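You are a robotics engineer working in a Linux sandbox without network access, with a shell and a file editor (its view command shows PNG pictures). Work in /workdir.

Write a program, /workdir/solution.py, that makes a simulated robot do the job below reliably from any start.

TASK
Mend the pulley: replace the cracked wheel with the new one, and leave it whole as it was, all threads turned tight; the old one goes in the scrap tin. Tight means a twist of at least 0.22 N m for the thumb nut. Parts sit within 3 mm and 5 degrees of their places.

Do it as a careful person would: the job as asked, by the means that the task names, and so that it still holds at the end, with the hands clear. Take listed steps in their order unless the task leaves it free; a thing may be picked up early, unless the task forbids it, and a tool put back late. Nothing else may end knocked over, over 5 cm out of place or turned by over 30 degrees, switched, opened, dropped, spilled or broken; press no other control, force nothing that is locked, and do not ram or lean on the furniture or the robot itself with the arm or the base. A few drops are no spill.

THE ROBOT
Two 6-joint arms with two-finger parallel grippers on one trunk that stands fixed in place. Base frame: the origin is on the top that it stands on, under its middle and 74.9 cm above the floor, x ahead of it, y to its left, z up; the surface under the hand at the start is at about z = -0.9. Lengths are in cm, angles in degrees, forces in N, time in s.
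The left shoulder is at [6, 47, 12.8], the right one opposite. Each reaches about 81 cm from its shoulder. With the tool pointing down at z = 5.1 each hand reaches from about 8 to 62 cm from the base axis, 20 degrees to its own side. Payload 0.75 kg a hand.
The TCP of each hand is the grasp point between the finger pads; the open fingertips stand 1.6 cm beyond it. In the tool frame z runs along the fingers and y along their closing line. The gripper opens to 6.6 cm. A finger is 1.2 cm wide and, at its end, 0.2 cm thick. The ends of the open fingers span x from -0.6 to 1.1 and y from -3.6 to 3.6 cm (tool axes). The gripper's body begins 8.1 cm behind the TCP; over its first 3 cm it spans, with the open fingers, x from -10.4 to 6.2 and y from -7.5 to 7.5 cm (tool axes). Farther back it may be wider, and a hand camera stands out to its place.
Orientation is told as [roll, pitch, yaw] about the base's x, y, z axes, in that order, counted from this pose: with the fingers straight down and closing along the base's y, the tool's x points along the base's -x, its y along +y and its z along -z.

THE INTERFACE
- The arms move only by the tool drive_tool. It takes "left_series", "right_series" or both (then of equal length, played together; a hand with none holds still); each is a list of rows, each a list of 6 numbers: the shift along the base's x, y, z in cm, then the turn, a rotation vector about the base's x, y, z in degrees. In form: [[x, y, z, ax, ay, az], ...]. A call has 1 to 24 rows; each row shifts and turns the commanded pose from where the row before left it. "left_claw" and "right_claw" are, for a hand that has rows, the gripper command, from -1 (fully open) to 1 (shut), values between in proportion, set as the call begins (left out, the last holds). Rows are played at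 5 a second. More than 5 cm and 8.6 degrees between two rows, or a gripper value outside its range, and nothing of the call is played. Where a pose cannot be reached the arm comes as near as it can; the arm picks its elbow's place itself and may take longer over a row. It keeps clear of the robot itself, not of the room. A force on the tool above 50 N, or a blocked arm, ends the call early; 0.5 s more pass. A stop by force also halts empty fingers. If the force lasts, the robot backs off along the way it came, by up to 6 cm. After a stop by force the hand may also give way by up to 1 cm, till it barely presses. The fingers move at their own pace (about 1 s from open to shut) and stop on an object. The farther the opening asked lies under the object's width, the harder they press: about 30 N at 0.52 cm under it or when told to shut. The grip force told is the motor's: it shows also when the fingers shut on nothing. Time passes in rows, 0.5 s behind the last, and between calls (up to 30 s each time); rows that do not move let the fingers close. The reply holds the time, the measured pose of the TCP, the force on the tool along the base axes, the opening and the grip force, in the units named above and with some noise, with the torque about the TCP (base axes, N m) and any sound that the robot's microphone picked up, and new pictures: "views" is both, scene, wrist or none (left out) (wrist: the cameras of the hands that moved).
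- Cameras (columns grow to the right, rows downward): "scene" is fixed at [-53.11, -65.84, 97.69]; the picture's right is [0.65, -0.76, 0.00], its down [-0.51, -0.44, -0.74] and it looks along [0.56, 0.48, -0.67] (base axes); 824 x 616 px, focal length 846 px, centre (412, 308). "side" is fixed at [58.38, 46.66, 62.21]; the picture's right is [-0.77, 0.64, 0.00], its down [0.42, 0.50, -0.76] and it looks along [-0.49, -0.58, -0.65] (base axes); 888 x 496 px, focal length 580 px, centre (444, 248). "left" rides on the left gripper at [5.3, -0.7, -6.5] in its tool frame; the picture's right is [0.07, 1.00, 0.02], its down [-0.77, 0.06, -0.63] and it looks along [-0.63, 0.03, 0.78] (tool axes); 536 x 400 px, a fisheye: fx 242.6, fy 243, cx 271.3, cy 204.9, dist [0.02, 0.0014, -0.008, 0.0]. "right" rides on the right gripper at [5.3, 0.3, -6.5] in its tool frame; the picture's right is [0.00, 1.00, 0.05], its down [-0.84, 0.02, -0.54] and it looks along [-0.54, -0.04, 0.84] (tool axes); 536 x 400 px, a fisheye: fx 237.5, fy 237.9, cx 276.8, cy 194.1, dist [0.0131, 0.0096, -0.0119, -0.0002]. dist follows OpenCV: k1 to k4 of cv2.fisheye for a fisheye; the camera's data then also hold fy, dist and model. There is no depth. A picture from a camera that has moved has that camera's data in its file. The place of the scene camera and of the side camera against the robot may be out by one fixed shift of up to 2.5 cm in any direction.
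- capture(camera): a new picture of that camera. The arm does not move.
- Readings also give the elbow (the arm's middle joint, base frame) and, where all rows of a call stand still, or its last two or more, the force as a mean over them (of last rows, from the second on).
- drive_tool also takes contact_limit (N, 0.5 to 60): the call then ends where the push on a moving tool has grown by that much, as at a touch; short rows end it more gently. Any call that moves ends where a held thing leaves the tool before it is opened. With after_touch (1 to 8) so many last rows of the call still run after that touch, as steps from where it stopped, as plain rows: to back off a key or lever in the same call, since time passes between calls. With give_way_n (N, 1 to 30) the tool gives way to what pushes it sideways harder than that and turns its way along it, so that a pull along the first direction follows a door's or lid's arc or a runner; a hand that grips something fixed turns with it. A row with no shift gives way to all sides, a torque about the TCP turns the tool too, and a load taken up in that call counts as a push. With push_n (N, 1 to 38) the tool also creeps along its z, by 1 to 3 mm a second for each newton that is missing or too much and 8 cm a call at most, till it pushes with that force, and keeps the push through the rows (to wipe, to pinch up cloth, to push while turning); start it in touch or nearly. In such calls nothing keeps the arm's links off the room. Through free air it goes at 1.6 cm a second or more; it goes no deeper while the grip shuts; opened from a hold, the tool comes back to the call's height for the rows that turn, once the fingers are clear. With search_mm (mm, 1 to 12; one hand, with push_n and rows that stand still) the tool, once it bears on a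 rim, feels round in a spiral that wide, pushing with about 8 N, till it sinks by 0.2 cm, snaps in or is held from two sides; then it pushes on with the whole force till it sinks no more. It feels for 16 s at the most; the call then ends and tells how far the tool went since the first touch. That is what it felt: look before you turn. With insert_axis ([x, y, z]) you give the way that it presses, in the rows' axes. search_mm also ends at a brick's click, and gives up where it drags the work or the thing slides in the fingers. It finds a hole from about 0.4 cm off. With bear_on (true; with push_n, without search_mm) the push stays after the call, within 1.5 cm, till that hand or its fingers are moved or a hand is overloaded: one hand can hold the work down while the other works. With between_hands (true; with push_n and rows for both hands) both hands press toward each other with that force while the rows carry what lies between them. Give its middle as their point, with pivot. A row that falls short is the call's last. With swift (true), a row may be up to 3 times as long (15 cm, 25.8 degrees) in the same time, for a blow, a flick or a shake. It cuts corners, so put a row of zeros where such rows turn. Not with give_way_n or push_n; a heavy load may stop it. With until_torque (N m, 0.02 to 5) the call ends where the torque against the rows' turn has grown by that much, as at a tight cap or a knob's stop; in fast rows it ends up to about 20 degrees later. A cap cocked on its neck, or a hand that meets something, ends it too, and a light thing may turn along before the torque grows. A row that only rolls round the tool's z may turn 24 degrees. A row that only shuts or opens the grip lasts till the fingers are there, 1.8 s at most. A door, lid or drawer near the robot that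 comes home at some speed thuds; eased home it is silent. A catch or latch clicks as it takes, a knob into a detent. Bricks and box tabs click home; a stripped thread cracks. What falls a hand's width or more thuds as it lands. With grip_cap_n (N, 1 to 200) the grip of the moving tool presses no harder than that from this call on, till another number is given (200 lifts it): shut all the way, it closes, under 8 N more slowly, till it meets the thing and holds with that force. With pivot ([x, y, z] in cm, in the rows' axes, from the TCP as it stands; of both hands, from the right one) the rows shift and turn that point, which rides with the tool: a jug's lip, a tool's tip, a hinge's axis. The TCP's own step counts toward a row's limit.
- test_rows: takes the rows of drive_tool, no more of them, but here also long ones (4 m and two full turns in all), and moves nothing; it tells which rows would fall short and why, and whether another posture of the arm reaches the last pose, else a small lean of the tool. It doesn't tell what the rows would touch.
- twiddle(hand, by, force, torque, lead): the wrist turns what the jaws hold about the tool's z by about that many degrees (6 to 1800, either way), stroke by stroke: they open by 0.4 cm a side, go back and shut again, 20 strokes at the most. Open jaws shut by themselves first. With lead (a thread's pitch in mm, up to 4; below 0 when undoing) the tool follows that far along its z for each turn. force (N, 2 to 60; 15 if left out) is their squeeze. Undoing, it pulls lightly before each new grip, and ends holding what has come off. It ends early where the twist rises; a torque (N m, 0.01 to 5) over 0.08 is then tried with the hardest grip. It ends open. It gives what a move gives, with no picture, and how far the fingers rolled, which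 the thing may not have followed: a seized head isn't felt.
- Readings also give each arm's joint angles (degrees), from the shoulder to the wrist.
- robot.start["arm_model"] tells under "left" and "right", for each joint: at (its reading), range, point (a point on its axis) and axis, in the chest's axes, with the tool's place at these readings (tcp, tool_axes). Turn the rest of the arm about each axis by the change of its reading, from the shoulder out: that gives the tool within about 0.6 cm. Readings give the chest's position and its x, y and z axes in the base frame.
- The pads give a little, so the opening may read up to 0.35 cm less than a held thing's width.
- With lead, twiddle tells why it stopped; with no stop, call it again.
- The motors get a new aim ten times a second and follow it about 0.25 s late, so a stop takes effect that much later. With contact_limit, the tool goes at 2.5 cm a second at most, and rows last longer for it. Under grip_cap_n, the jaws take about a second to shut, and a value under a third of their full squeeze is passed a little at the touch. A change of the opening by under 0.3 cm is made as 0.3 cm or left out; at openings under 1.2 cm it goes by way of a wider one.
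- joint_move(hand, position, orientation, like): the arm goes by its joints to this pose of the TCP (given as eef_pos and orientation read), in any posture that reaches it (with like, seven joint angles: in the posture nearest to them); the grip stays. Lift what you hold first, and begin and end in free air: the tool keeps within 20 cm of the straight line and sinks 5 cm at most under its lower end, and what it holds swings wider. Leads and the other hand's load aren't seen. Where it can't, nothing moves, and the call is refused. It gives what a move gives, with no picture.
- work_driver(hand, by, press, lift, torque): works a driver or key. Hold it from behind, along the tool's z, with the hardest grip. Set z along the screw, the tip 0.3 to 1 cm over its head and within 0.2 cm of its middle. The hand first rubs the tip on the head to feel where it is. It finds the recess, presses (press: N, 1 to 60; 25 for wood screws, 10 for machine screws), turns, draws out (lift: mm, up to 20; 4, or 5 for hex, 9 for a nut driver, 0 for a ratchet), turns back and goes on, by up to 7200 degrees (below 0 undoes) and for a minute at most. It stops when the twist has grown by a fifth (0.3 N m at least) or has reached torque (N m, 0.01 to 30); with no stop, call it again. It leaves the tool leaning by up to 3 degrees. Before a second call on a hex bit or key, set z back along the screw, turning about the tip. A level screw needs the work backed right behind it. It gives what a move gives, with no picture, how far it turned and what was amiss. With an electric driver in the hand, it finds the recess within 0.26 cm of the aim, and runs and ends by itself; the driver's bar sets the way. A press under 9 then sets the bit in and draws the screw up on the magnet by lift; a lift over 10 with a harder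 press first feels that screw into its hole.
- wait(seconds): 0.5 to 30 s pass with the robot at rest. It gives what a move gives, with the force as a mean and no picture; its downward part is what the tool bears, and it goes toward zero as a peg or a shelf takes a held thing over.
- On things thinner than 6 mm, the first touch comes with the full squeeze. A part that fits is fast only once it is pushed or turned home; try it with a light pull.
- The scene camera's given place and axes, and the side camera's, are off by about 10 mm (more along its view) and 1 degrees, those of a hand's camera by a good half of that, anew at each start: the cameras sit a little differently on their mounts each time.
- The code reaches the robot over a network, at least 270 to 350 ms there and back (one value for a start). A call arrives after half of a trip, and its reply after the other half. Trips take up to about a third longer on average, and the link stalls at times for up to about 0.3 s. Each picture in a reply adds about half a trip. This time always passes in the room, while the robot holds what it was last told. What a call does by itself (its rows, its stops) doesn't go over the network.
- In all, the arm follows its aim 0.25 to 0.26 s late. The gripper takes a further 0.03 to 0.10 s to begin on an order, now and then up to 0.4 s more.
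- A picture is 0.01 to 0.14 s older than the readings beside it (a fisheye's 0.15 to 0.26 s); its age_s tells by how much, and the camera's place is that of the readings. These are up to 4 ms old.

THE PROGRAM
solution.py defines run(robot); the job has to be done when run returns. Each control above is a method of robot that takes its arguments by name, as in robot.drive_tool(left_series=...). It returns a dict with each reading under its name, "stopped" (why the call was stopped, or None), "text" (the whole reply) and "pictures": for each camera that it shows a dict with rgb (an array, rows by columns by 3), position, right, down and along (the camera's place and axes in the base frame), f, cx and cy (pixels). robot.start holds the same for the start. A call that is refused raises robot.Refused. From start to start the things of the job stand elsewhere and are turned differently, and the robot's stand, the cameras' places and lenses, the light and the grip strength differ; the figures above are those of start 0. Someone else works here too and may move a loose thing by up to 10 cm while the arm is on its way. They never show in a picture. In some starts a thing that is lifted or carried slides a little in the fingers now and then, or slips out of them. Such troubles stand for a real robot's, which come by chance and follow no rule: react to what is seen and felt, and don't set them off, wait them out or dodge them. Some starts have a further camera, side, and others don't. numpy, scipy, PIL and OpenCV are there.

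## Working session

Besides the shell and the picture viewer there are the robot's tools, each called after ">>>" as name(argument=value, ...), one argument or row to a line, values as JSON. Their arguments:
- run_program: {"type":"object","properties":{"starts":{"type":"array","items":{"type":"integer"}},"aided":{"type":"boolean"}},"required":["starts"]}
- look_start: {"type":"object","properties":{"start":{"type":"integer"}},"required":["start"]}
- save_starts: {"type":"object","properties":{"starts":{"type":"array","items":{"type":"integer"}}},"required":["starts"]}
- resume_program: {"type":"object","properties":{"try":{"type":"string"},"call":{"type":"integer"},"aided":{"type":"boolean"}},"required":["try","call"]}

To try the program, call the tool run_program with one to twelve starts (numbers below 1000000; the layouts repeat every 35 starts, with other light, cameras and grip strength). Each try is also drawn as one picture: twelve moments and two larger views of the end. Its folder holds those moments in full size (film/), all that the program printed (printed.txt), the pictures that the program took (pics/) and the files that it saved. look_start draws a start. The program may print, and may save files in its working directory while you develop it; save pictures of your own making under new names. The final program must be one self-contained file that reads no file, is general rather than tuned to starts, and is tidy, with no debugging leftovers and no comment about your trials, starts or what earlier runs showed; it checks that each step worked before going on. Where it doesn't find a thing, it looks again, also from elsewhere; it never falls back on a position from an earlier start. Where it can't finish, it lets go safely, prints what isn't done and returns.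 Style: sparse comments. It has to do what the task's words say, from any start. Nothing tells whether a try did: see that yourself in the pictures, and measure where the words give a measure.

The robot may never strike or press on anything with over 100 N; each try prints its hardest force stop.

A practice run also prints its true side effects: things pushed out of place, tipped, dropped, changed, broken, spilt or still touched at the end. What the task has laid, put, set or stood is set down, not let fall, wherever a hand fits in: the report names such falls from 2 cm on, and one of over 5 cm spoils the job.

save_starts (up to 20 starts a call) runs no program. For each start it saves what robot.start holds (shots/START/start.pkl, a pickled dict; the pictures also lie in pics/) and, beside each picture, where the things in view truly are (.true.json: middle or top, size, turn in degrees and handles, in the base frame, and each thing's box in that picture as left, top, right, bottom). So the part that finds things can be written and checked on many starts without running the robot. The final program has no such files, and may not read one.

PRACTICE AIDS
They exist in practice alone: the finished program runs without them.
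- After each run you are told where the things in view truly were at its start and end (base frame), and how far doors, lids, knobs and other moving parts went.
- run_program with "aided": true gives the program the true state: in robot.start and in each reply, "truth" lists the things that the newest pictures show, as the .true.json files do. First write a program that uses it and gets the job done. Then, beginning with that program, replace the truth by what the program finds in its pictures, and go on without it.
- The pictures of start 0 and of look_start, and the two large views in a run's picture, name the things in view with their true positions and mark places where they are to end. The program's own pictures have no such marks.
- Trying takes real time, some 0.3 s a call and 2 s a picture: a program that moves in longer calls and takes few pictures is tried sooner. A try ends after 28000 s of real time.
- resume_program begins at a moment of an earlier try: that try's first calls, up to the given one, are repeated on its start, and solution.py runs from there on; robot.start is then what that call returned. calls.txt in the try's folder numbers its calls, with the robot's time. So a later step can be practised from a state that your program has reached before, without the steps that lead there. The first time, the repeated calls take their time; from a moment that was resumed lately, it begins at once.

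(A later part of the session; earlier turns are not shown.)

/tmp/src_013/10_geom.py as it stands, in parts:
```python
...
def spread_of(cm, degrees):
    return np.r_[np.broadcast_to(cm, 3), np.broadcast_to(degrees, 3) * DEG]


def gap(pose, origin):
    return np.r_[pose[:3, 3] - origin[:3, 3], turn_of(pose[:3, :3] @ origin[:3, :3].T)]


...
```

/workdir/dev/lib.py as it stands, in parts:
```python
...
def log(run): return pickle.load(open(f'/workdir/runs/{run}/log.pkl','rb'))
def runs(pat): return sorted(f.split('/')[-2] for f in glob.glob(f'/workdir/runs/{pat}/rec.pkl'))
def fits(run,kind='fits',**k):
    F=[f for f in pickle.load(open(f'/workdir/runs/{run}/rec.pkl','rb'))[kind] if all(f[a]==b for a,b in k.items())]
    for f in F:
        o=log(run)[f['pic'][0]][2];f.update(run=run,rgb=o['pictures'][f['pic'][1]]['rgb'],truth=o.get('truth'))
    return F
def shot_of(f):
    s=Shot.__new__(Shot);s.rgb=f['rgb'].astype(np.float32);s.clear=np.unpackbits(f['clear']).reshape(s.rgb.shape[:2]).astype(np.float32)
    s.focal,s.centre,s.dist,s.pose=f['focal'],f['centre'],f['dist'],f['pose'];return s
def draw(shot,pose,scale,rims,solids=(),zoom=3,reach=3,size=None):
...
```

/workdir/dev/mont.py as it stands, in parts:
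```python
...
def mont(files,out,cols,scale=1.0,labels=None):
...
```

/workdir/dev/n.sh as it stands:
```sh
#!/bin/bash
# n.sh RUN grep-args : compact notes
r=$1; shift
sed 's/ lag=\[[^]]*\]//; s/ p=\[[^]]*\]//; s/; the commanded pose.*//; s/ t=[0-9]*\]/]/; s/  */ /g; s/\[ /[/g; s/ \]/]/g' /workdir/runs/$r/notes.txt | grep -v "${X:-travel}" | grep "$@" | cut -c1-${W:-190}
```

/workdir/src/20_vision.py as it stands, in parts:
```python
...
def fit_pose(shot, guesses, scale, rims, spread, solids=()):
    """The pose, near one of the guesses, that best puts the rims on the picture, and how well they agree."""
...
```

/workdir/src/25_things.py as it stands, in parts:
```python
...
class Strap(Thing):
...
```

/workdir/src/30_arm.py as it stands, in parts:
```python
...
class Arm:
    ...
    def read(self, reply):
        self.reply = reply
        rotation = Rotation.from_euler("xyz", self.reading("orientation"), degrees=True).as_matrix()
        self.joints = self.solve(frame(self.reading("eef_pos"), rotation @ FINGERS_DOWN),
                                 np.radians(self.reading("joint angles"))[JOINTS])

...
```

>>> run_program(
  starts=[41],
)

```text
start 41: the program ran to its end; ended at 1334 s after 751 calls; force stops 0; side effects: none; picture: runs/015_start41/film.png
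truly, at the start (base frame, cm): wheel middle [3.8, -14.3, 0.7], turned -138.0 degrees; wheel middle [17.4, -1.0, 4.4], turned -94.0 degrees; pulley strap middle [17.7, 3.2, 5.8], turned -94.0 degrees; thumb nut middle [18.0, 7.4, 7.1], turned -94.0 degrees; thumb nut middle [17.4, -1.0, 7.1], turned -94.0 degrees; cracked wheel middle [18.0, 7.4, 4.4], turned -94.0 degrees; scrap tin top [25.0, -22.1, 0.4], turned 102.0 degrees; leaflet middle [49.3, -8.2, 13.0], turned -103.0 degrees; scrap tin middle [25.0, -22.1, 1.3], turned 102.0 degrees
truly, at the end (base frame, cm): wheel middle [18.0, 7.4, 4.4], turned 58.0 degrees; wheel middle [17.4, -1.0, 4.4], turned -94.0 degrees; pulley strap middle [17.7, 3.2, 5.8], turned -94.0 degrees; thumb nut middle [18.0, 7.4, 7.1], turned -143.0 degrees; thumb nut middle [17.4, -1.0, 7.1], turned 95.0 degrees; cracked wheel middle [24.9, -22.0, 1.1], turned 42.0 degrees; scrap tin top [25.1, -22.0, 0.4], turned 102.0 degrees; scrap tin middle [25.1, -22.0, 1.3], turned 102.0 degrees; leaflet middle [49.3, -8.2, 13.0], turned -103.0 degrees
Trying again: the strap does not sit in its place
Trying again: the strap does not sit in its place
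Trying again: the strap does not sit in its place
The pulley is mended.
```

```bash
cd /workdir && ls runs | tail -3 && dev/n.sh 014_start2 -A3 -B3 "^.*seated strap" | head -70
```

```text
014_start7
014_start8
015_start41
[447] grasp strap 0.85 [0.28 -0.02 1.82] [0.28 -0.02 1.83] [-0.6 -0.37] 0.17
[452] entry strap [-0.09 0. 0.04] roll=-5.9 F=[1.6, -0.5, -0.1] Tz=0.07 w=3.37 g=32.6 
[463] sunk strap [-0.06 -0.11 -0.03] roll=-6.1 F=[0.7, -2.5, 12.6] Tz=0.2 w=3.37 g=33.1 
[467] seated strap 0.61 [0.04 -0.54 0.16 0.26 0.13 0.01]
[467] TROUBLE the strap does not sit in its place
[467] best_yaw strap [15.13 7.06 6.93 -0.11] 0.41
[470] bearings 0.97 [0.04 -0.04 -0.01 0.06 0.09 -0.04]
--
[490] grasp strap 0.85 [0.17 -0.02 1.79] [0.17 -0.02 1.79] [-0.27 -0.08] 0.24
[495] entry strap [0.04 -0.01 0.03] roll=-6.1 F=[0.9, -0.3, 0.7] Tz=0.0 w=3.37 g=33.0 
[506] sunk strap [-0.11 -0.05 0.03] roll=-6.1 F=[0.0, -1.6, 13.8] Tz=0.06 w=3.37 g=33.1 
[510] seated strap 0.59 [0.02 -0.49 0.2 0.25 0.05 0.2]
[510] TROUBLE the strap does not sit in its place
[510] best_yaw strap [15.13 7.06 6.93 -0.11] 0.41
[513] bearings 0.97 [0.01 0.03 -0.04 -0. 0.02 0.09]
--
[533] grasp strap 0.85 [0.31 -0.02 1.95] [0.31 -0.02 1.95] [-0.44 -0.25] 0.08
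[538] entry strap [-0.02 0.01 0.02] roll=-6.0 F=[0.9, -0.7, -0.9] Tz=-0.02 w=3.37 g=33.6 
[549] sunk strap [-0.06 -0.06 -0.] roll=-6.0 F=[-0.8, -0.2, 11.3] Tz=0.0 w=3.37 g=32.8 
[553] seated strap 0.60 [0.06 -0.49 0.19 0.3 0.08 0.13]
[553] TROUBLE the strap does not sit in its place
[553] best_yaw strap [15.13 7.06 6.93 -0.11] 0.41
[556] bearings 0.98 [0.02 -0.02 -0.03 0.08 0.02 0.05]
--
[576] grasp strap 0.86 [0.28 -0.02 1.84] [0.28 -0.02 1.84] [-0.23 -0.23] 0.20
[581] entry strap [0.03 -0.01 -0.01] roll=-6.2 F=[0.4, -1.2, -1.6] Tz=0.07 w=3.37 g=33.2 
[592] sunk strap [-0.11 -0.03 0.01] roll=-6.2 F=[-0.4, 0.4, 11.3] Tz=0.02 w=3.37 g=32.9 
[596] seated strap 0.59 [0. -0.57 0.18 0.74 0.11 -0.04]
[596] TROUBLE the strap does not sit in its place
[596] best_yaw strap [15.13 7.06 6.93 -0.11] 0.41
[599] bearings 0.97 [0.04 -0.07 -0.04 -0.03 0.03 -0.04]
--
[619] grasp strap 0.86 [0.14 -0.02 1.88] [0.13 -0.02 1.89] [-0.43 -0.25] -0.06
[624] entry strap [0.12 -0.02 -0.03] roll=-6.3 F=[-0.1, -0.5, 0.2] Tz=0.05 w=3.37 g=32.5 
[635] sunk strap [0.05 -0.09 -0.03] roll=-6.3 F=[0.3, -1.4, 12.6] Tz=-0.08 w=3.37 g=32.9 
[639] seated strap 0.76 [0.17 -0.5 0.2 0.17 0.15 -0.13]
[639] TROUBLE the strap does not sit in its place
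[639] best_yaw strap [15.13 7.06 6.93 -0.11] 0.41
[642] bearings 0.98 [0.01 0.02 0. -0. -0.01 0.05]
--
[662] grasp strap 0.89 [0.11 -0.02 1.78] [0.11 -0.02 1.78] [-0.23 -0.05] 0.33
[667] entry strap [-0.04 0.05 -0.03] roll=-6.1 F=[-0.5, 1.3, 0.2] Tz=0.01 w=3.37 g=32.5 
[678] sunk strap [-0.04 -0.08 -0.02] roll=-6.0 F=[1.3, 0.0, 11.9] Tz=-0.01 w=3.37 g=33.0 
[682] seated strap 0.61 [0.04 -0.45 0.15 -0.05 -0.03 0.44]
[682] STEP screw the first nut tight
[682] best_yaw thumb nut [15.42 26.8 1.33 0.03] 3.12
[685] recognise thumb nut 0.78 1.00 [15.59 26.47 -0.79] [15.68 26.49 -0.75] -0.00
```

View /workdir/runs/015_start41/film.png

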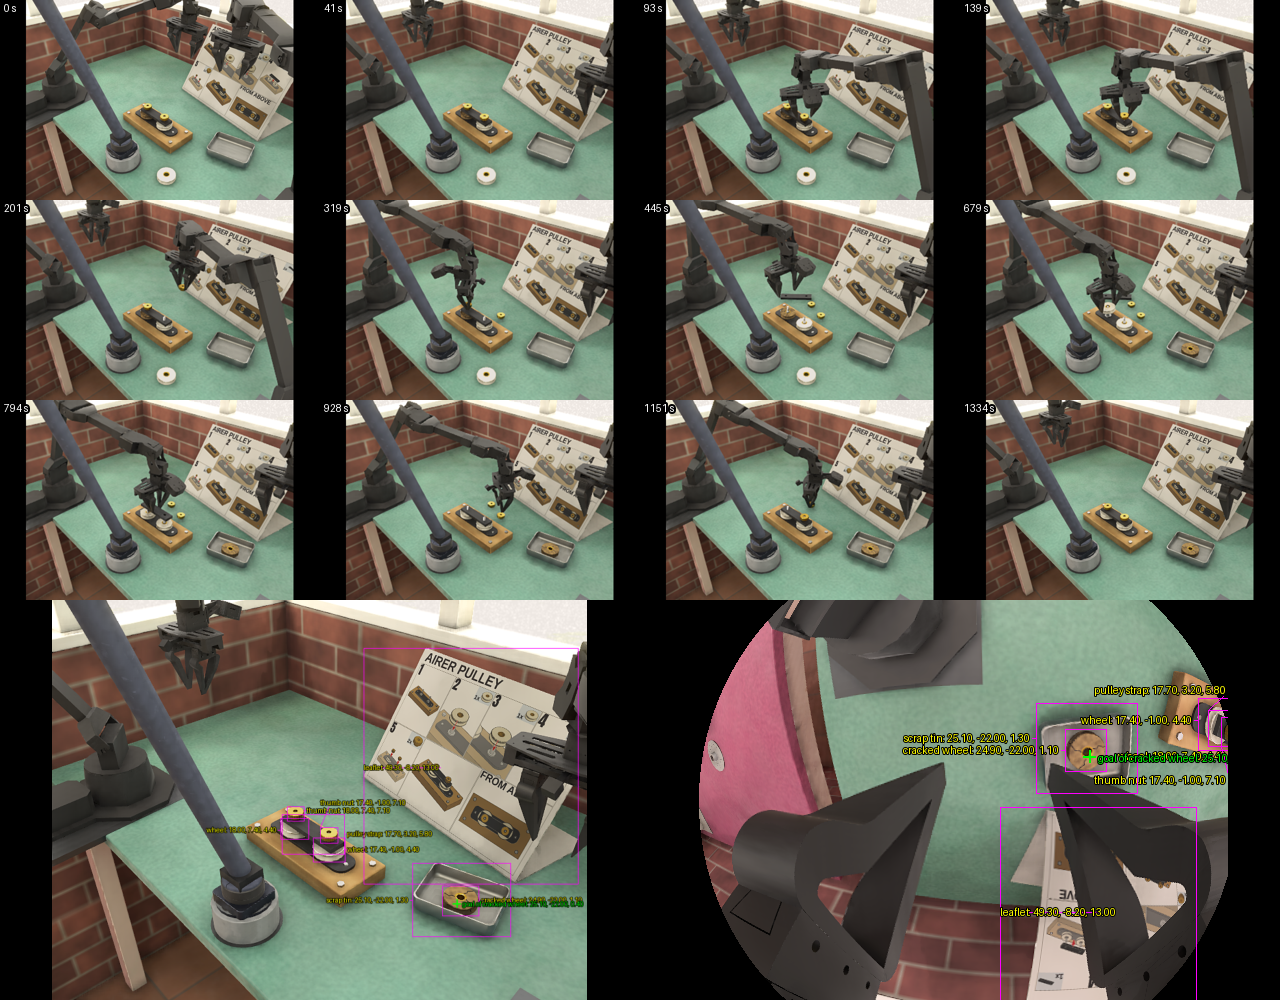

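```bash
cd /workdir && cat dev/rec.py dev/log.py dev/mont.py && cat > /tmp/a.py <<'E'
exec(open('/workdir/dev/lib.py').read())
ims=[]
for r in runs('014_*'):
    F=fits(r,where='seat')
    for f in F[:2]:
        s=shot_of(f)
        print(r,f.keys() if not ims else '',f['name'])
        ims.append(f)
E
python /tmp/a.py
```

```text
REC = dict(shots=[], fits=[])
def _hook():
    import sys
    def pack(shot, **k):
        return dict(pic=shot.pic, clear=np.packbits(shot.clear > 0), focal=shot.focal, centre=shot.centre, dist=shot.dist, pose=shot.pose.copy(), call=len(Log.me.log) - 1, **k)
    init, fp, sh, look, jinit = Shot.__init__, fit_pose, Arm.shot, Job.look, Job.__init__
    def job_init(s, r):
        REC['job'] = s; jinit(s, r)
    def shot_init(s, picture, pose=None):
        init(s, picture, pose)
        s.pic = next(((i, c) for i in reversed(range(len(Log.me.log))) for c, p in (Log.me.log[i][2].get('pictures') or {}).items() if p is picture), None)
    def arm_shot(s, *a):
        shot = sh(s, *a); b = REC['job'].bench
        if b.pose is not None:
            REC['shots'] = [x for x in REC['shots'] if x['pic'] != shot.pic] + [pack(shot, bench=b.pose, scale=b.scale, held=s.held and s.held.name, masked=not s.held)]
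        return shot
    def job_look(s, arm):
        shot = look(s, arm); REC['shots'][-1].update(clear=np.packbits(shot.clear > 0), masked=True)
        return shot
    def fit_pose_(shot, guesses, scale, rims, spread, *a, **k):
        r = fp(shot, guesses, scale, rims, spread, *a, **k); fr = sys._getframe(1)
        th = next((fr.f_locals[k] for k in ('thing', 'part', 'nut', 'self') if k in fr.f_locals), None)
        REC['fits'].append(pack(shot, where=fr.f_code.co_name, outer=fr.f_back.f_code.co_name, name=getattr(th, 'name', 'pulley'), seated=getattr(th, 'seated', None), guesses=guesses, scale=scale, spread=spread, result=r))
        return r
    Shot.__init__, Arm.shot, Job.look, Job.__init__ = shot_init, arm_shot, job_look, job_init
    globals()['fit_pose'] = fit_pose_
_hook()
def save_rec(path='rec.pkl'):
    pickle.dump(dict(shots=REC['shots'], fits=REC['fits']), open(path, 'wb'))


import pickle, time, traceback
np.set_printoptions(precision=2, suppress=True, linewidth=200)
NOTES = []
class Log:
    def __init__(s, robot):
        s.r = robot; s.start = robot.start; s.Refused = robot.Refused; s.log = [('start', {}, robot.start)]; s.last = robot.start
        Log.me = s
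    def __getattr__(s, n):
        f = getattr(s.r, n)
        def g(**k):
            o = f(**k); s.log.append((n, k, o))
            if 'left_eef_pos' in o: s.last = o
            if o.get('stopped'): note('STOPPED', o['stopped'])
            return o
        return g
    def save(s):
        pickle.dump(s.log, open('log.pkl', 'wb'))
        open('notes.txt', 'w').write('\n'.join(NOTES) + '\n')
def note(*a):
    NOTES.append(f"[{len(Log.me.log)-1} t={Log.me.last['time']:.0f}] " + ' '.join(f'{x:.2f}' if isinstance(x, (float, np.floating)) else str(x) for x in a))
def st(a):
    return f"p={a.position} roll={a.roll/DEG:.1f} lag={(a.aim-a.sag-a.joints)/DEG} F={a.reading('force')} Tz={a.reading('wrist_torque')[2]} w={a.opening} g={a.reading('gripper_force')} " + str([l for l in a.reply['text'].split('\n') if not l.startswith(('left', 'right', 'chest', 'time'))] or '')
def tr(name):
    return [(t['centre'], t['yaw'], t['tilt']) for t in Log.me.last.get('truth', []) if t['name'] == name and 'centre' in t]
import sys,cv2,numpy as np
def mont(files,out,cols,scale=1.0,labels=None):
    ims=[]
    for i,f in enumerate(files):
        im=cv2.imread(f) if isinstance(f,str) else f.copy()
        im=cv2.resize(im,None,fx=scale,fy=scale,interpolation=cv2.INTER_AREA if scale<1 else cv2.INTER_CUBIC)
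        if labels: cv2.putText(im,str(labels[i]),(5,20),0,0.6,(0,0,255),2)
        ims.append(im)
    h=max(i.shape[0] for i in ims);w=max(i.shape[1] for i in ims)
    rows=(len(ims)+cols-1)//cols
    M=np.zeros((rows*h,cols*w,3),np.uint8)
    for k,im in enumerate(ims): M[k//cols*h:k//cols*h+im.shape[0],k%cols*w:k%cols*w+im.shape[1]]=im
    cv2.imwrite(out,M)
if __name__=='__main__':
    mont(sys.argv[4:],sys.argv[1],int(sys.argv[2]),float(sys.argv[3]),[ '/'.join(f.replace('pics/','').split('/')[-2:]) for f in sys.argv[4:]])
014_start0 dict_keys(['pic', 'clear', 'focal', 'centre', 'dist', 'pose', 'call', 'where', 'outer', 'name', 'seated', 'guesses', 'scale', 'spread', 'result', 'run', 'rgb', 'truth']) new wheel
014_start0  strap
014_start1  new wheel
014_start1  strap
014_start2  new wheel
014_start2  strap
014_start5  new wheel
014_start5  strap
014_start6  new wheel
014_start6  strap
014_start7  new wheel
014_start7  strap
014_start8  new wheel
014_start8  strap
```

```bash
cd /workdir && cat > /tmp/a.py <<'E'
exec(open('/workdir/dev/lib.py').read())
ims=[];lab=[]
for r in runs('014_*'):
    F=fits(r,where='seat',name='strap')
    for f in F[:1]:
        s=shot_of(f);t=Strap(f['scale']);t.pose=f['guesses'][0];t.seated=True
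        print(r,f['result'][1],gap(f['result'][0],t.pose)/spread_of(1,1))
        ims.append(draw(s,t.pose,f['scale'],t.rims,size=420));lab.append(r[4:])
mont(ims,'/tmp/m.png',7,labels=lab)
E
python /tmp/a.py; for r in 014_start0 014_start1 014_start2 014_start5 014_start6 014_start7 014_start8; do dev/n.sh $r "seated new"; done
```

```text
014_start0 0.5714285714285714 [ 0.02 -0.26  0.04  0.65 -0.6   0.33]
014_start1 0.6333333333333333 [-0.   -0.13  0.22 -0.56  0.72  0.13]
014_start2 0.6133333333333333 [ 0.04 -0.54  0.16  0.26  0.13  0.01]
014_start5 0.6444444444444445 [-0.02 -0.18  0.2  -0.46 -0.49 -0.23]
014_start6 0.6222222222222222 [-0.08  0.07  0.12  1.08 -0.4   0.16]
014_start7 0.6222222222222222 [-0.01 -0.13  0.27 -0.77 -0.62 -0.21]
014_start8 0.6888888888888889 [-0.03  0.05  0.44 -0.21  1.03  0.32]
[456] seated new wheel 0.94 [0.04 0.02 -0.05 -1.12 0.13 0.]
[282] seated new wheel 0.96 [0.06 0.02 -0.07 -0.98 0.59 -0.]
[424] seated new wheel 0.90 [0.08 -0.06 -0.08 -0.74 -0.3 -0.]
[509] seated new wheel 0.94 [0.02 0.02 -0.06 1.04 -1.02 -0.]
[540] seated new wheel 0.96 [-0. -0. -0.08 1.59 0.03 -0.]
[502] seated new wheel 0.94 [-0.08 0.08 -0.14 1.17 1.38 0.]
[314] seated new wheel 0.94 [0.06 -0.06 -0.03 -0.21 -0.18 0.]
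```

View /tmp/m.png

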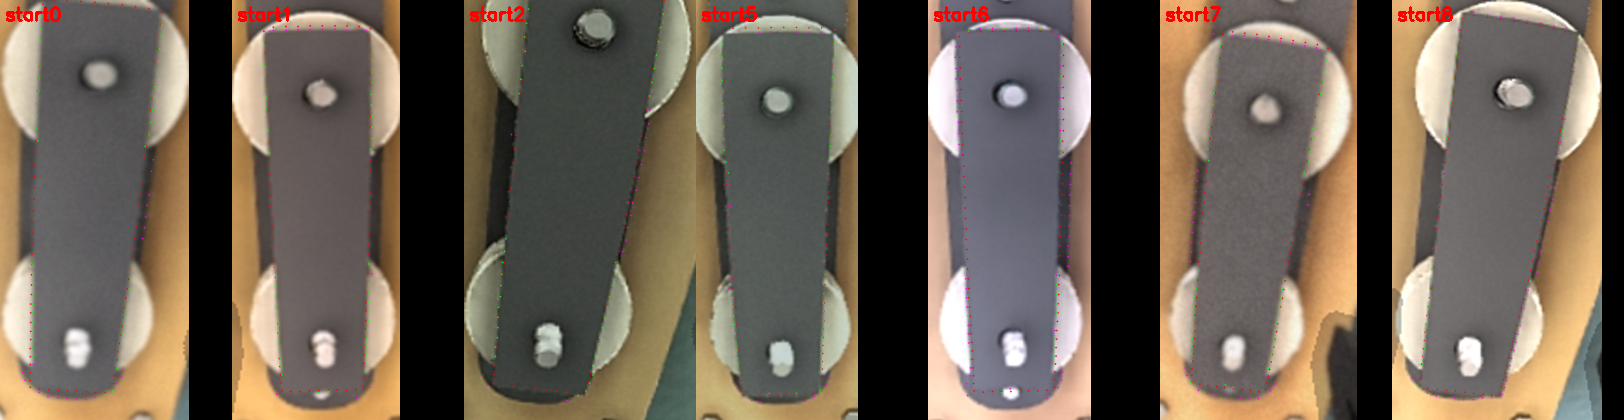

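```bash
cd /workdir && cat > /tmp/a.py <<'E'
exec(open('/workdir/dev/lib.py').read())
for r in runs('014_*'):
    for name,K in (('strap',Strap),('new wheel',Wheel)):
      for f in fits(r,where='seat',name=name)[:2]:
        s=shot_of(f);t=K(f['scale']);t.pose=f['guesses'][0];t.seated=True
        p,a=fit_pose(s,[t.pose],t.scale,t.rims,spread_of((0.05,0.05,0.3),0.5))
        print(r,name,round(a,2),gap(p,t.pose)/spread_of(1,1))
E
python /tmp/a.py | grep strap; dev/n.sh 014_start4 -m1 -B14 -A22 TROUBLE
```

```text
014_start0 strap 0.57 [ 0.04 -0.01  0.06  0.28  0.05  0.3 ]
014_start1 strap 0.61 [ 0.01 -0.11  0.14  0.21 -0.01  0.18]
014_start2 strap 0.57 [-0.02  0.01  0.18  0.23  0.03  0.02]
014_start2 strap 0.55 [-0.04  0.    0.2   0.07 -0.05  0.21]
014_start5 strap 0.62 [-0.02 -0.15  0.11  0.21 -0.06 -0.24]
014_start6 strap 0.61 [-0.08  0.06  0.15  0.22 -0.15  0.13]
014_start7 strap 0.63 [-0.02 -0.11  0.21 -0.06 -0.04 -0.17]
014_start8 strap 0.68 [-0.01  0.05  0.41 -0.13  0.04  0.32]
[47] turn_nut 324.00 [-0.05 0.14 -0.06] roll=161.4 F=[0.6, 1.9, 0.5] Tz=-0.12 w=2.59 g=33.1 [([16.4, 8.1, 6.6], -88.0, 0), ([16.6, -0.1, 6.9], 159.0, 0)]
[50] shut_on_nut [-0.08 0.1 -0.04] roll=-161.5 F=[0.1, 4.2, -0.2] Tz=0.06 w=2.62 g=32.9 
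[51] turn_nut 324.00 [-0.04 0.09 -0.07] roll=161.3 F=[0.0, 1.9, -0.6] Tz=-0.14 w=2.62 g=32.8 [([16.4, 8.1, 6.6], -88.0, 0), ([16.6, -0.1, 7.0], 123.0, 0)]
[52] pull 0.03 roll=161.9 F=[-0.9, 3.9, -17.0] Tz=-0.1 w=2.62 g=33.0 
[56] shut_on_nut [-0.1 0.11 -0.04] roll=-161.4 F=[-0.9, 6.9, -1.2] Tz=0.16 w=2.65 g=32.6 
[57] turn_nut 324.00 [-0.03 0.14 -0.04] roll=161.8 F=[1.4, -1.6, 0.0] Tz=-0.1 w=2.65 g=33.4 [([16.4, 8.1, 6.6], -88.0, 0), ([16.6, -0.1, 7.1], 91.0, 0)]
[58] pull 0.22 roll=162.0 F=[-1.8, 8.4, -16.6] Tz=-0.05 w=2.62 g=33.0 
[62] shut_on_nut [-0.08 0.11 0.2] roll=-161.7 F=[-1.9, 8.3, -0.9] Tz=0.08 w=2.65 g=32.9 
[63] turn_nut 324.00 [-0.04 0.09 0.22] roll=161.5 F=[0.0, 1.4, 0.3] Tz=-0.15 w=2.65 g=33.0 [([16.4, 8.1, 6.6], -88.0, 0), ([16.6, -0.1, 7.2], 60.0, 0)]
[64] pull 0.24 roll=161.9 F=[-2.4, 10.7, -17.0] Tz=-0.04 w=2.62 g=33.0 
[68] shut_on_nut [0.06 -0.11 0.38] roll=-161.8 F=[1.5, -2.6, 0.8] Tz=0.04 w=2.62 g=32.3 
[69] turn_nut 324.00 [-0.07 -0.13 0.34] roll=161.2 F=[1.6, -4.3, 2.3] Tz=-0.1 w=2.59 g=33.4 [([16.4, 8.1, 6.6], -88.0, 0), ([16.6, -0.1, 7.3], 30.0, 0)]
[70] pull 0.28 roll=162.0 F=[-0.9, 5.6, -17.5] Tz=0.02 w=2.59 g=32.7 
[71] STOPPED stopped in row 1 (left hand): the held thing left the tool
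[71] TROUBLE stopped in row 1 (left hand): the held thing left the tool
[73] stroke_range [-162. 162.] 1.63
[76] bearings 0.88 [-0.01 0.06 0.03 -0.13 -0.02 -0.02]
[76] nut_height 1.00 [0. 0. 0.82] [([16.4, 8.1, 6.6], -88.0, 0), ([16.6, -0.1, 7.3], 36.0, 0)]
[86] TROUBLE the fingers did not get round the nut
[87] stroke_range [-162. 162.] 1.63
[90] bearings 0.85 [0.01 -0.03 -0.01 0. -0.07 0.02]
[90] nut_height 1.00 [0.01 -0. 0.81] [([16.4, 8.1, 6.6], -88.0, 0), ([16.6, -0.1, 7.3], 36.0, 0)]
[100] TROUBLE the fingers did not get round the nut
[101] stroke_range [-162. 162.] 1.63
[104] bearings 0.88 [0. -0. -0.02 -0.02 -0.05 -0.04]
[104] nut_height 0.97 [0.01 -0. 0.8] [([16.4, 8.1, 6.6], -88.0, 0), ([16.6, -0.1, 7.3], 36.0, 0)]
[113] TROUBLE the fingers did not get round the nut
[114] stroke_range [-162. 162.] 1.63
[117] bearings 0.88 [-0.03 0.03 0.04 -0.04 -0.03 -0.03]
[117] nut_height 1.00 [-0. -0. 0.82] [([16.4, 8.1, 6.6], -88.0, 0), ([16.6, -0.1, 7.3], 36.0, 0)]
[128] TROUBLE the fingers did not get round the nut
[129] stroke_range [-162. 162.] 1.63
[132] bearings 0.81 [-0.04 0. -0. -0.04 -0.01 0.]
[132] nut_height 1.00 [-0.01 -0. 0.83] [([16.4, 8.1, 6.6], -88.0, 0), ([16.6, -0.1, 7.3], 36.0, 0)]
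[143] TROUBLE the fingers did not get round the nut
[144] stroke_range [-162. 162.] 1.63
[147] bearings 0.89 [0.04 0. -0.03 0.06 -0.01 0.07]
```

```bash
cd /workdir && cat dev/calls.py; python dev/calls.py runs/014_start4 76 86; python dev/calls.py runs/014_start4 95 100;  python dev/calls.py runs/014_start4 32 40; dev/n.sh 014_start4 "nut_height\|calibrate" | head -12 | tail -5
```

```text
import pickle,sys,numpy as np
np.set_printoptions(precision=2,suppress=True,linewidth=200)
L=pickle.load(open(sys.argv[1]+'/log.pkl','rb'))
for i in range(int(sys.argv[2]),min(len(L),int(sys.argv[3])+1)):
    n,k,o=L[i];h='left' if 'left_series' in k else 'right'
    if 'left_eef_pos' not in o: print(i,n,k);continue
    rows=np.array(k.get(h+'_series',[[0]*6]))
    print(i,h[0],len(rows),rows.sum(0),{a.replace(h+'_',''):(round(b,2) if isinstance(b,float) else b) for a,b in k.items() if 'series' not in a and b is not False},'t',o['time'],*[o[h+'_'+x] for x in('eef_pos','orientation','force','wrist_torque','gripper_width','gripper_force')],*[l for l in o['text'].split('\n') if not l.startswith(('left_','right_','chest','time','left joints','right joints'))])
76 l 2 [0. 0. 0. 0. 0. 0.] {'views': 'wrist'} t 163.7 [16.29, -0.42, 14.43] [0.4, 1.5, 86.8] [2.5, -11.9, 0.6] [-0.02, 0.05, 0.07] 4.21 0.0
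77 l 24 [   0.57    0.11   -3.25   -1.15   -3.86 -322.2 ] {'swift': True} t 169.6 [16.95, -0.08, 11.13] [-0.5, -0.5, 124.8] [1.1, -5.8, -1.3] [-0.09, -0.08, 0.13] 4.21 0.1
78 l 1 [ 0.    0.   -0.01 -0.01 -0.01 -1.27] {} t 170.6 [16.91, -0.13, 11.13] [-0.3, -0.4, 123.6] [2.0, -10.3, 1.0] [0.1, -0.06, 0.12] 4.21 0.0
79 l 2 [-0.53 -0.29  0.41 -0.52  0.27 -0.64] {} t 171.8 [16.73, -0.24, 11.53] [0.3, 0.0, 123.3] [3.0, -12.6, 0.1] [0.13, -0.03, 0.12] 4.21 0.1
80 l 2 [-0.15 -0.11 -0.33 -0.14  0.1  -0.17] {} t 173.1 [16.51, -0.39, 11.49] [0.4, 0.3, 123.0] [3.2, -10.0, 1.1] [0.13, -0.03, -0.02] 4.21 0.1
81 l 2 [-0.03 -0.03 -0.5  -0.05  0.12 -0.05] {} t 174.3 [16.52, -0.51, 11.32] [0.6, 0.7, 123.0] [2.6, -6.5, 1.7] [0.13, -0.04, 0.01] 4.21 0.1
82 l 1 [-0.07  0.03 -0.56  0.08  0.14 -0.06] {} t 175.3 [16.32, -0.47, 10.87] [1.0, 0.5, 123.0] [0.9, -5.1, 1.4] [0.09, -0.02, 0.11] 4.21 0.0
83 l 1 [ 0.01  0.   -0.42  0.1   0.   -0.07] {} t 176.4 [16.3, -0.41, 10.43] [1.0, 0.6, 122.9] [1.3, -5.0, 2.4] [0.09, -0.07, 0.06] 4.21 0.0
84 l 1 [ 0.05 -0.03 -0.35  0.12  0.02  0.01] {} t 177.4 [16.31, -0.46, 10.32] [1.1, 0.8, 122.8] [1.2, -2.8, 2.3] [0.14, -0.01, 0.09] 4.21 0.0
85 l 1 [ 0.   -0.   -0.3   0.   -0.    0.01] {} t 178.4 [16.32, -0.47, 10.05] [1.0, 0.7, 122.8] [-1.0, 2.7, 1.2] [-0.13, 0.02, 0.07] 4.21 0.0
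86 l 1 [ 0.   -0.   -0.3   0.   -0.    0.01] {} t 179.4 [16.34, -0.47, 9.89] [0.9, 0.6, 122.8] [-0.1, 0.7, 3.1] [0.08, 0.09, 0.15] 4.21 0.2
95 l 2 [ 0.03 -0.08 -0.51 -0.18  0.06 -0.04] {} t 199.9 [16.46, -0.7, 11.54] [0.9, 0.9, 123.0] [1.2, -2.4, 2.8] [0.08, -0.02, 0.06] 4.21 0.0
96 l 1 [-0.05  0.17 -0.68  0.18  0.11 -0.06] {} t 200.9 [16.4, -0.5, 10.74] [0.8, 0.7, 123.0] [1.4, -5.8, 1.7] [0.12, -0.04, 0.07] 4.21 0.1
97 l 1 [-0.04  0.04 -0.33  0.11  0.11 -0.08] {} t 202.0 [16.27, -0.5, 10.44] [1.2, 0.7, 122.4] [1.7, -5.6, 1.7] [0.1, -0.08, 0.06] 4.21 0.0
98 l 1 [ 0.06  0.04 -0.35  0.18  0.    0.16] {} t 203.0 [16.26, -0.48, 10.25] [1.3, 0.8, 122.4] [0.1, -3.7, 1.9] [0.12, 0.0, 0.0] 4.21 0.0
99 l 1 [ 0.   -0.   -0.3   0.   -0.    0.01] {} t 204.0 [16.3, -0.44, 10.15] [1.1, 0.7, 122.3] [1.4, -2.8, 3.3] [0.12, -0.02, -0.03] 4.21 0.0
100 l 1 [ 0.   -0.   -0.3   0.   -0.    0.01] {} t 205.1 [16.29, -0.45, 9.93] [1.2, 0.9, 122.3] [0.3, -1.6, 2.9] [0.11, -0.06, 0.04] 4.21 0.1
32 l 1 [-0.08 -0.03 -0.4   0.01 -0.03 -0.1 ] {} t 74.1 [16.49, -0.47, 10.16] [1.0, 0.4, 123.0] [1.4, -0.4, 3.7] [0.1, 0.0, -0.04] 4.21 0.1
33 l 1 [-0.09  0.03 -0.39  0.03 -0.02 -0.08] {} t 75.1 [16.43, -0.43, 9.73] [1.0, 0.4, 123.0] [1.4, -0.8, 2.1] [0.06, 0.03, -0.02] 4.21 0.0
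34 l 1 [-0.03  0.01 -0.33  0.03 -0.02 -0.03] {} t 76.2 [16.3, -0.41, 9.48] [0.8, 0.3, 122.8] [0.4, -0.7, 2.8] [0.08, 0.09, 0.01] 4.21 0.1
35 l 1 [ 0.   -0.01 -0.3   0.   -0.    0.01] {} t 77.2 [16.31, -0.45, 9.12] [0.8, 0.3, 122.8] [0.9, -1.6, 3.3] [0.09, 0.06, -0.04] 4.21 0.1
36 l 1 [ 0.   -0.01 -0.3   0.   -0.    0.01] {} t 78.2 [16.3, -0.45, 8.8] [0.8, 0.3, 122.8] [0.4, -1.0, 2.6] [0.09, 0.09, -0.06] 4.21 0.0
37 l 1 [ 0.   -0.01 -0.3   0.   -0.    0.01] {} t 79.3 [16.27, -0.43, 8.48] [0.8, 0.3, 122.8] [2.1, -1.4, 2.7] [0.09, 0.1, -0.01] 4.21 0.1
38 l 1 [ 0.23 -0.16  0.78 -0.93 -0.2   0.42] {'claw': 1.0} t 80.4 [16.37, -0.43, 8.38] [0.8, 0.4, 122.8] [0.0, 3.0, -0.3] [-0.03, -0.08, -0.03] 2.67 33.3
39 l 15 [ -0.     0.     0.1    1.07  13.63 323.71] {'swift': True} t 84.3 [16.34, -0.42, 8.5] [0.5, 0.8, 86.4] [0.7, -0.9, -0.6] [0.16, 0.27, -0.11] 2.67 32.8
40 l 1 [-0. -0.  0.  0.  0. -0.] {'claw': -0.29} t 85.5 [16.34, -0.38, 8.5] [0.5, 0.7, 86.9] [0.6, 1.3, -1.4] [-0.12, 0.04, -0.02] 4.27 0.0
[23] calibrate [16.27 4.14 -0.22] 91.46 [0.02 0.17 0.74 -0.55 -0.04 -2.21] [-1.58 0.15 0.43 3.67 1.66 -4.25] [1.78 4.25 2.06 3.79 1.29 0.78 1.19 2.28]
[26] nut_height 1.00 [0. -0. 0.02] [([16.4, 8.1, 6.6], -88.0, 0), ([16.6, -0.1, 6.6], -88.0, 0)]
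[76] nut_height 1.00 [0. 0. 0.82] [([16.4, 8.1, 6.6], -88.0, 0), ([16.6, -0.1, 7.3], 36.0, 0)]
[90] nut_height 1.00 [0.01 -0. 0.81] [([16.4, 8.1, 6.6], -88.0, 0), ([16.6, -0.1, 7.3], 36.0, 0)]
[104] nut_height 0.97 [0.01 -0. 0.8] [([16.4, 8.1, 6.6], -88.0, 0), ([16.6, -0.1, 7.3], 36.0, 0)]
```

```bash
cd /workdir && cat > dev/sinks.py <<'E'
exec(open('/workdir/dev/lib.py').read())
out=[]
for r in runs(sys.argv[1]):
    L=log(r);i=1
    def info(i):
        n,k,o=L[i];h='left' if 'left_series' in k else 'right'
        return h,np.array(k.get(h+'_series',[[9]*6])),k,o
    def issink(i):
        h,R,k,o=info(i);return len(R)==1 and abs(R[0,0])<0.02 and abs(R[0,1])<0.02 and -0.32<R[0,2]<-0.01
    while i<len(L)-3:
        if issink(i):
            j=i
            while issink(j+1): j+=1
            h=info(i)[0];a=i-2
            z=np.array([L[m][2][h+'_eef_pos'][2] for m in range(a,j+1)]);F=np.array([L[m][2][h+'_force'] for m in range(a,j+1)])
            c=np.r_[0,-0.3,-0.3+np.cumsum([info(m)[1][0,2] for m in range(i,j+1)])]
            out.append((r,j,L[j][2][h+'_gripper_force']>5,z-z[0]-c,F,z))
            i=j
        i+=1
pickle.dump(out,open('/tmp/sinks.pkl','wb'))
E
python dev/sinks.py '01[34]_*' && cat > /tmp/a.py <<'E'
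import pickle,numpy as np
np.set_printoptions(precision=2,suppress=True,linewidth=200)
S=pickle.load(open('/tmp/sinks.pkl','rb'))
for held in (False,True):
    X=np.array([[lag[-1],F[-1,2]-F[0,2],F[0,2],F[-1,2]] for r,j,h,lag,F,z in S if h==held])
    print(held,len(X));print(np.percentile(X,[0,5,25,50,75,95,100],axis=0).T)
for r,j,h,lag,F,z in S:
    if not h and (lag[-1]>0.25 or F[-1,2]-F[0,2]>3.5) or h and F[-1,2]-F[0,2]<5.5: print(r,j,h,lag[-6:],F[0,2],F[-6:,2])
E
python /tmp/a.py
```

```text
False 263
[[ -2.83  -0.16  -0.04   0.04   0.11   0.34   0.59]
 [-17.5   -1.2   -0.4    0.2    0.95   3.88  17.  ]
 [ -2.9    1.61   2.6    3.     3.5    4.2   16.1 ]
 [ -1.6    2.1    2.7    3.1    3.6    4.69  21.  ]]
True 210
[[-1.42 -1.31 -1.2  -1.08  0.36  0.64  0.77]
 [-0.6   0.99  7.9  11.35 14.72 21.22 28.6 ]
 [-1.7   0.2   1.9   2.5   2.9   3.6   4.8 ]
 [ 1.3   3.32 10.55 13.25 17.5  23.82 30.8 ]]
013_start0 159 True [ 0.   -0.11 -0.1 ] 2.5 [2.5 2.3 2.2]
013_start1 28 False [ 0.   -2.43 -2.42] -2.9 [-2.9  2.8  2.8]
013_start1 535 False [0.   0.03 0.18 0.23 0.27 0.26] 1.3 [1.3 1.3 3.1 2.2 2.8 2.7]
013_start2 279 True [-1.22 -1.21 -1.24 -1.16 -1.18 -0.98] 0.8 [2.7 3.1 2.1 2.5 2.3 5.6]
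013_start20 218 True [0.   0.22 0.23] 2.7 [2.7 1.9 3. ]
013_start20 255 True [ 0.   -0.05 -0.08] 3.4 [3.4 2.  3. ]
013_start20 321 True [ 0.   -0.05 -0.09] 1.9 [1.9 3.2 2.4]
013_start20 386 True [0.   0.17 0.25] 2.2 [2.2 2.7 2.5]
013_start20 646 True [ 0.   -0.01 -0.09] 2.8 [2.8 2.1 3.7]
013_start20 711 True [0.   0.04 0.01] 3.2 [3.2 3.1 2.9]
013_start24 94 True [-1.4  -1.41 -1.37 -1.36 -1.45 -1.16] 1.5 [3.5 2.7 2.3 1.4 2.5 5.2]
013_start3 466 True [ 0.   -0.02 -0.  ] 3.5 [3.5 2.4 2.9]
013_start3 523 False [0.15 0.2  0.27 0.39 0.37 0.34] 2.3 [2.4 2.8 2.4 2.9 2.8 4.3]
013_start3 1069 True [0.   0.04 0.08] 2.5 [2.5 2.3 2.5]
013_start4 28 False [ 0.   -2.7  -2.78] -0.7 [-0.7  1.   3.2]
013_start4 359 True [ 0.   -0.    0.01] 3.1 [3.1 3.1 2.9]
013_start4 413 False [0.   0.17 0.15 0.28 0.34 0.3 ] 1.8 [1.8 1.8 2.8 3.3 2.3 2.7]
013_start4 434 False [0.   0.32 0.39] 16.1 [16.1  0.4 -1.4]
013_start8 96 False [0.   0.21 0.22 0.29 0.29] 0.6 [0.6 2.9 2.5 3.5 4.1]
013_start8 162 False [0.   0.32 0.36] 13.1 [13.1 -2.  -0.2]
013_start8 233 False [0.34 0.28 0.35 0.44 0.39 0.44] 2.1 [2.8 2.8 2.5 3.9 3.4 3.5]
014_start0 104 False [-0.02 -0.    0.06 -0.04  0.09  0.17] 2.8 [ 3.4  3.2  3.8  3.5  7.8 11.3]
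014_start0 183 False [-0.02 -0.15 -0.03 -0.08  0.18  0.26] 3.1 [ 2.8  2.8  3.5  2.8 10.4 10.3]
014_start0 213 True [0.04 0.12 0.11 0.14 0.12 0.31] 1.9 [2.9 2.6 2.9 2.6 3.1 6.8]
014_start1 86 True [-1.45 -1.52 -1.53 -1.51 -1.49 -1.32] 2.7 [2.2 2.8 2.1 2.4 2.7 5.2]
014_start1 394 False [0.   0.22 0.36] 4.0 [ 4. 15. 21.]
014_start1 436 True [0.   0.03 0.14 0.16 0.45] -0.2 [-0.2 -1.1  0.5  0.3  4.2]
014_start1 555 False [0.   0.17 0.24 0.31 0.32] 2.2 [2.2 2.4 2.8 4.1 4.1]
014_start2 74 True [ 0.   -0.01 -0.01] 2.4 [2.4 2.2 2. ]
014_start2 173 False [0.1  0.07 0.05 0.07 0.16 0.23] 4.1 [3.  3.5 3.5 3.6 6.6 8.3]
014_start2 420 True [-0.03  0.03 -0.01  0.03  0.18  0.48] 2.9 [2.8 2.8 3.  3.7 4.8 8. ]
014_start20 97 False [-0.05 -0.    0.05 -0.05  0.07  0.2 ] 3.7 [ 2.6  3.7  2.8  4.2  8.  16.4]
014_start20 174 False [ 0.   -0.05  0.06  0.04  0.02  0.33] 3.8 [ 3.8  4.   4.8  3.9  9.1 19.9]
014_start24 151 True [-1.75 -1.73 -1.75 -1.78 -1.63 -1.36] 1.9 [3.4 2.7 2.1 2.3 5.5 6.2]
014_start24 228 True [-1.68 -1.65 -1.71 -1.69 -1.46 -1.2 ] 3.1 [2.  3.  1.1 2.6 4.6 8.1]
014_start24 310 False [0.   0.51 0.59] 8.7 [ 8.7 -3.  -1.6]
014_start4 28 False [ 0.   -2.68 -2.83] -1.3 [-1.3  0.6  2.4]
014_start4 86 False [0.   0.19 0.22 0.36] 2.4 [2.4 2.3 1.2 3.1]
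014_start4 100 False [0.   0.11 0.31 0.39] 1.7 [1.7 1.9 3.3 2.9]
014_start4 169 False [0.   0.18 0.26 0.42] 2.0 [2.  0.2 0.8 2.9]
014_start5 99 False [-0.14 -0.12 -0.13 -0.18 -0.15 -0.07] 8.4 [12.1 13.4 12.9  8.8 10.9 12.4]
014_start5 176 False [ 0.   -0.11 -0.13 -0.07  0.11  0.17] 4.7 [ 4.7  4.8  4.1  5.5  9.9 11.4]
014_start6 191 False [-0.01 -0.04 -0.07  0.04  0.08  0.2 ] 2.9 [2.6 3.3 3.6 2.9 4.8 8.2]
014_start6 405 True [-1.58 -1.58 -1.61 -1.74 -1.65 -1.37] 2.9 [3.8 2.6 2.8 2.6 2.2 6.6]
014_start7 98 False [0.   0.   0.03 0.09 0.29] 3.5 [ 3.5  4.5  3.9  4.1 11.7]
014_start7 170 False [0.   0.02 0.03 0.   0.05 0.34] 4.1 [ 4.1  4.1  3.1  3.9  4.4 17.5]
014_start7 323 True [ 0.   -0.05  0.    0.01] 0.2 [0.2 1.1 1.  1.3]
014_start7 449 True [-1.68 -1.67 -1.65 -1.55 -1.45 -1.15] 3.7 [2.7 3.1 2.8 2.6 4.5 5.3]
014_start8 82 False [0.   0.32 0.3 ] 12.9 [12.9  1.3 -0.9]
014_start8 139 True [-1.84 -1.8  -1.79 -1.89 -1.71 -1.42] 2.6 [1.8 1.8 3.  2.5 5.3 8. ]
014_start8 158 False [0.   0.28 0.42 0.45 0.47] -0.3 [-0.3  2.3  4.2  2.8  3.7]
014_start8 196 False [0.   0.25 0.41 0.52 0.52 0.59] 2.0 [2.  2.6 3.5 3.3 2.9 3.2]
014_start8 212 False [0.   0.03 0.07 0.35] 2.0 [2.  2.5 2.1 2.2]
014_start8 231 False [0.21 0.26 0.38 0.36 0.34 0.4 ] 1.5 [1.7 1.8 2.9 3.9 2.4 2.7]
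014_start8 310 True [0.18 0.18 0.25 0.25 0.18 0.48] 1.9 [3.3 3.5 2.2 2.  4.6 5.4]
014_start8 407 False [0.   0.22 0.2  0.23 0.25] 2.0 [2.  2.8 3.4 3.4 3. ]
014_start8 489 False [0.   0.02 0.13 0.29] 0.7 [0.7 2.4 2.2 2.2]
```

```bash
cd /workdir && cat runs/01[34]_*/notes.txt | grep " pull " | sed 's/.* pull \([-0-9.]*\) .*F=\[[^,]*,[^,]*, \([-0-9.]*\)\].*/\1 \2/' | sort -n | awk '{printf "%s:%s ", $1,$2}' | cut -c700-2600; echo; dev/n.sh 014_start20 -i "tin\|wheel" | head -30
```

```text
0.01:-22.7 0.01:-23.1 0.01:-23.7 0.01:-23.9 0.01:-24.0 0.01:-24.7 0.01:-24.9 0.01:-25.7 0.01:-26.6 0.01:-27.3 0.01:-28.0 0.01:-28.5 0.01:-9.7 0.02:-13.9 0.02:-15.2 0.02:-16.4 0.02:-17.0 0.02:-18.3 0.02:-21.7 0.02:-23.0 0.02:-26.8 0.03:-17.0 0.03:-21.1 0.03:-21.1 0.03:-26.6 0.04:-16.8 0.04:-20.4 0.04:-25.3 0.05:-12.9 0.05:-17.0 0.05:-18.8 0.05:-20.0 0.05:-20.9 0.05:-24.0 0.06:-20.6 0.06:-26.0 0.07:-16.1 0.07:-16.8 0.08:-15.5 0.08:-15.7 0.08:-18.2 0.08:-22.1 0.08:-26.7 0.09:-12.0 0.09:-20.2 0.09:-24.8 0.09:-25.1 0.09:-25.6 0.10:-17.8 0.10:-19.2 0.10:-21.6 0.11:-18.0 0.11:-18.3 0.12:-19.9 0.12:-25.9 0.13:-16.9 0.13:-18.4 0.13:-20.1 0.14:-14.5 0.15:-21.9 0.16:-18.8 0.19:-18.2 0.19:-21.6 0.20:-19.0 0.20:-19.6 0.20:-20.7 0.22:-16.6 0.24:-17.0 0.28:-17.5 0.30:-21.7 0.36:-24.3 0.55:-5.1 0.56:-5.2 0.56:-6.5 0.57:-6.4 0.58:-5.2 0.61:-5.5 0.62:-6.0 0.66:-4.1 0.67:-4.9 0.69:-4.8 0.70:-4.9 0.71:-4.9 0.72:-5.2 0.72:-5.4 0.73:-6.0 0.74:-5.4 0.76:-3.6 0.78:-5.8 0.78:-5.8 0.79:-4.8 0.80:-5.6 0.81:-4.8 0.81:-5.1 0.82:-4.8 0.83:-5.1 0.83:-5.5 0.84:-5.1 0.85:-4.3 0.87:-5.5 0.87:-5.5 0.88:-4.6 0.90:-5.4 0.91:-5.8 1.02:-6.4 1.03:-5.3 1.03:-5.8 1.07:-4.9 1.09:-5.1 1.11:-5.8 

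[0] STEP find the pulley, the new wheel and the tin
[14] sighting left 0.10 [34.18 -1.02 0.89]
[14] sighting left 0.95 [9.58 -12.83 -3.95]
[14] sighting right 0.97 [11.74 -11.71 -4.22]
[14] sighting right 0.98 [10.79 -10.52 0.02]
[16] sighting left 0.95 [10.65 -10.54 0.74]
[19] sighting right 0.95 [10.68 -10.24 0.14]
[21] sighting right 0.96 [10.59 -10.32 -0.32]
[23] sighting right 0.94 [10.36 -10.11 -0.46]
[23] recognise scrap tin 0.74 0.69 [13.2 19.2 -0.82] [13.38 19.14 -1.2] 173.18
[23] recognise new wheel 1.00 0.97 [24.4 -6.8 -0.82] [24.5 -6.82 -0.99] 0.00
[335] STEP put the cracked wheel in the tin
[335] best_yaw cracked wheel [10.56 -13.98 4.59 0.05] 0.43
[341] close_on cracked wheel [0.65] [10.53 -14.28 2.79] [0.01 -0.02 -0.01 -0. -0. 0.]
[355] grasp cracked wheel 0.76 [0.28 -0.07 1.85] [0.29 0.01 1.94] [-0.87 0.03] 0.00
[355] grasp cracked wheel 0.75 [0.29 0.01 1.94] [0.25 0.02 1.97] [-0.02 0.05] 0.00
[355] lay_down cracked wheel [11.94 6.95 1.15 0.02] 2.36
[357] grasp cracked wheel 0.99 [0.25 0.02 1.97] [0.26 0.02 1.99] [-0.69 -0.01] -0.00
[357] grasp cracked wheel 0.99 [0.26 0.02 1.99] [0.24 0.02 2.01] [-0.02 0.] 0.00
[370] set_down cracked wheel -0.13 roll=1.0 F=[0.4, 6.9, 12.5] Tz=-0.09 w=5.08 g=32.2 
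[374] best_yaw cracked wheel [11.98 6.54 0.85 -0.24] 2.56
[377] recognise cracked wheel 1.00 1.00 [11.91 6.74 -0.82] [11.95 6.63 -0.89] 0.00
[379] close_on cracked wheel [1.] [11.95 6.63 -0.89] [0.07 0.1 -0.01 0. -0. 0.]
[393] grasp cracked wheel 0.71 [0.25 -0.01 1.81] [0.33 -0. 1.78] [-1.04 0.18] -0.00
[393] grasp cracked wheel 0.62 [0.33 -0. 1.78] [0.31 0. 1.73] [0.01 -0.03] -0.00
[395] not recognised scrap tin [np.float64(0.3215112090110779)]
[397] recognise scrap tin 0.51 0.90 [13.2 19.2 -0.82] [13.27 19.12 -0.98] 173.15
[399] not recognised scrap tin [np.float64(0.30283382534980774)]
[401] recognise scrap tin 0.47 0.97 [13.2 19.2 -0.82] [13.3 19.15 -1.01] 173.13
[403] not recognised scrap tin [np.float64(0.30554330348968506)]
```

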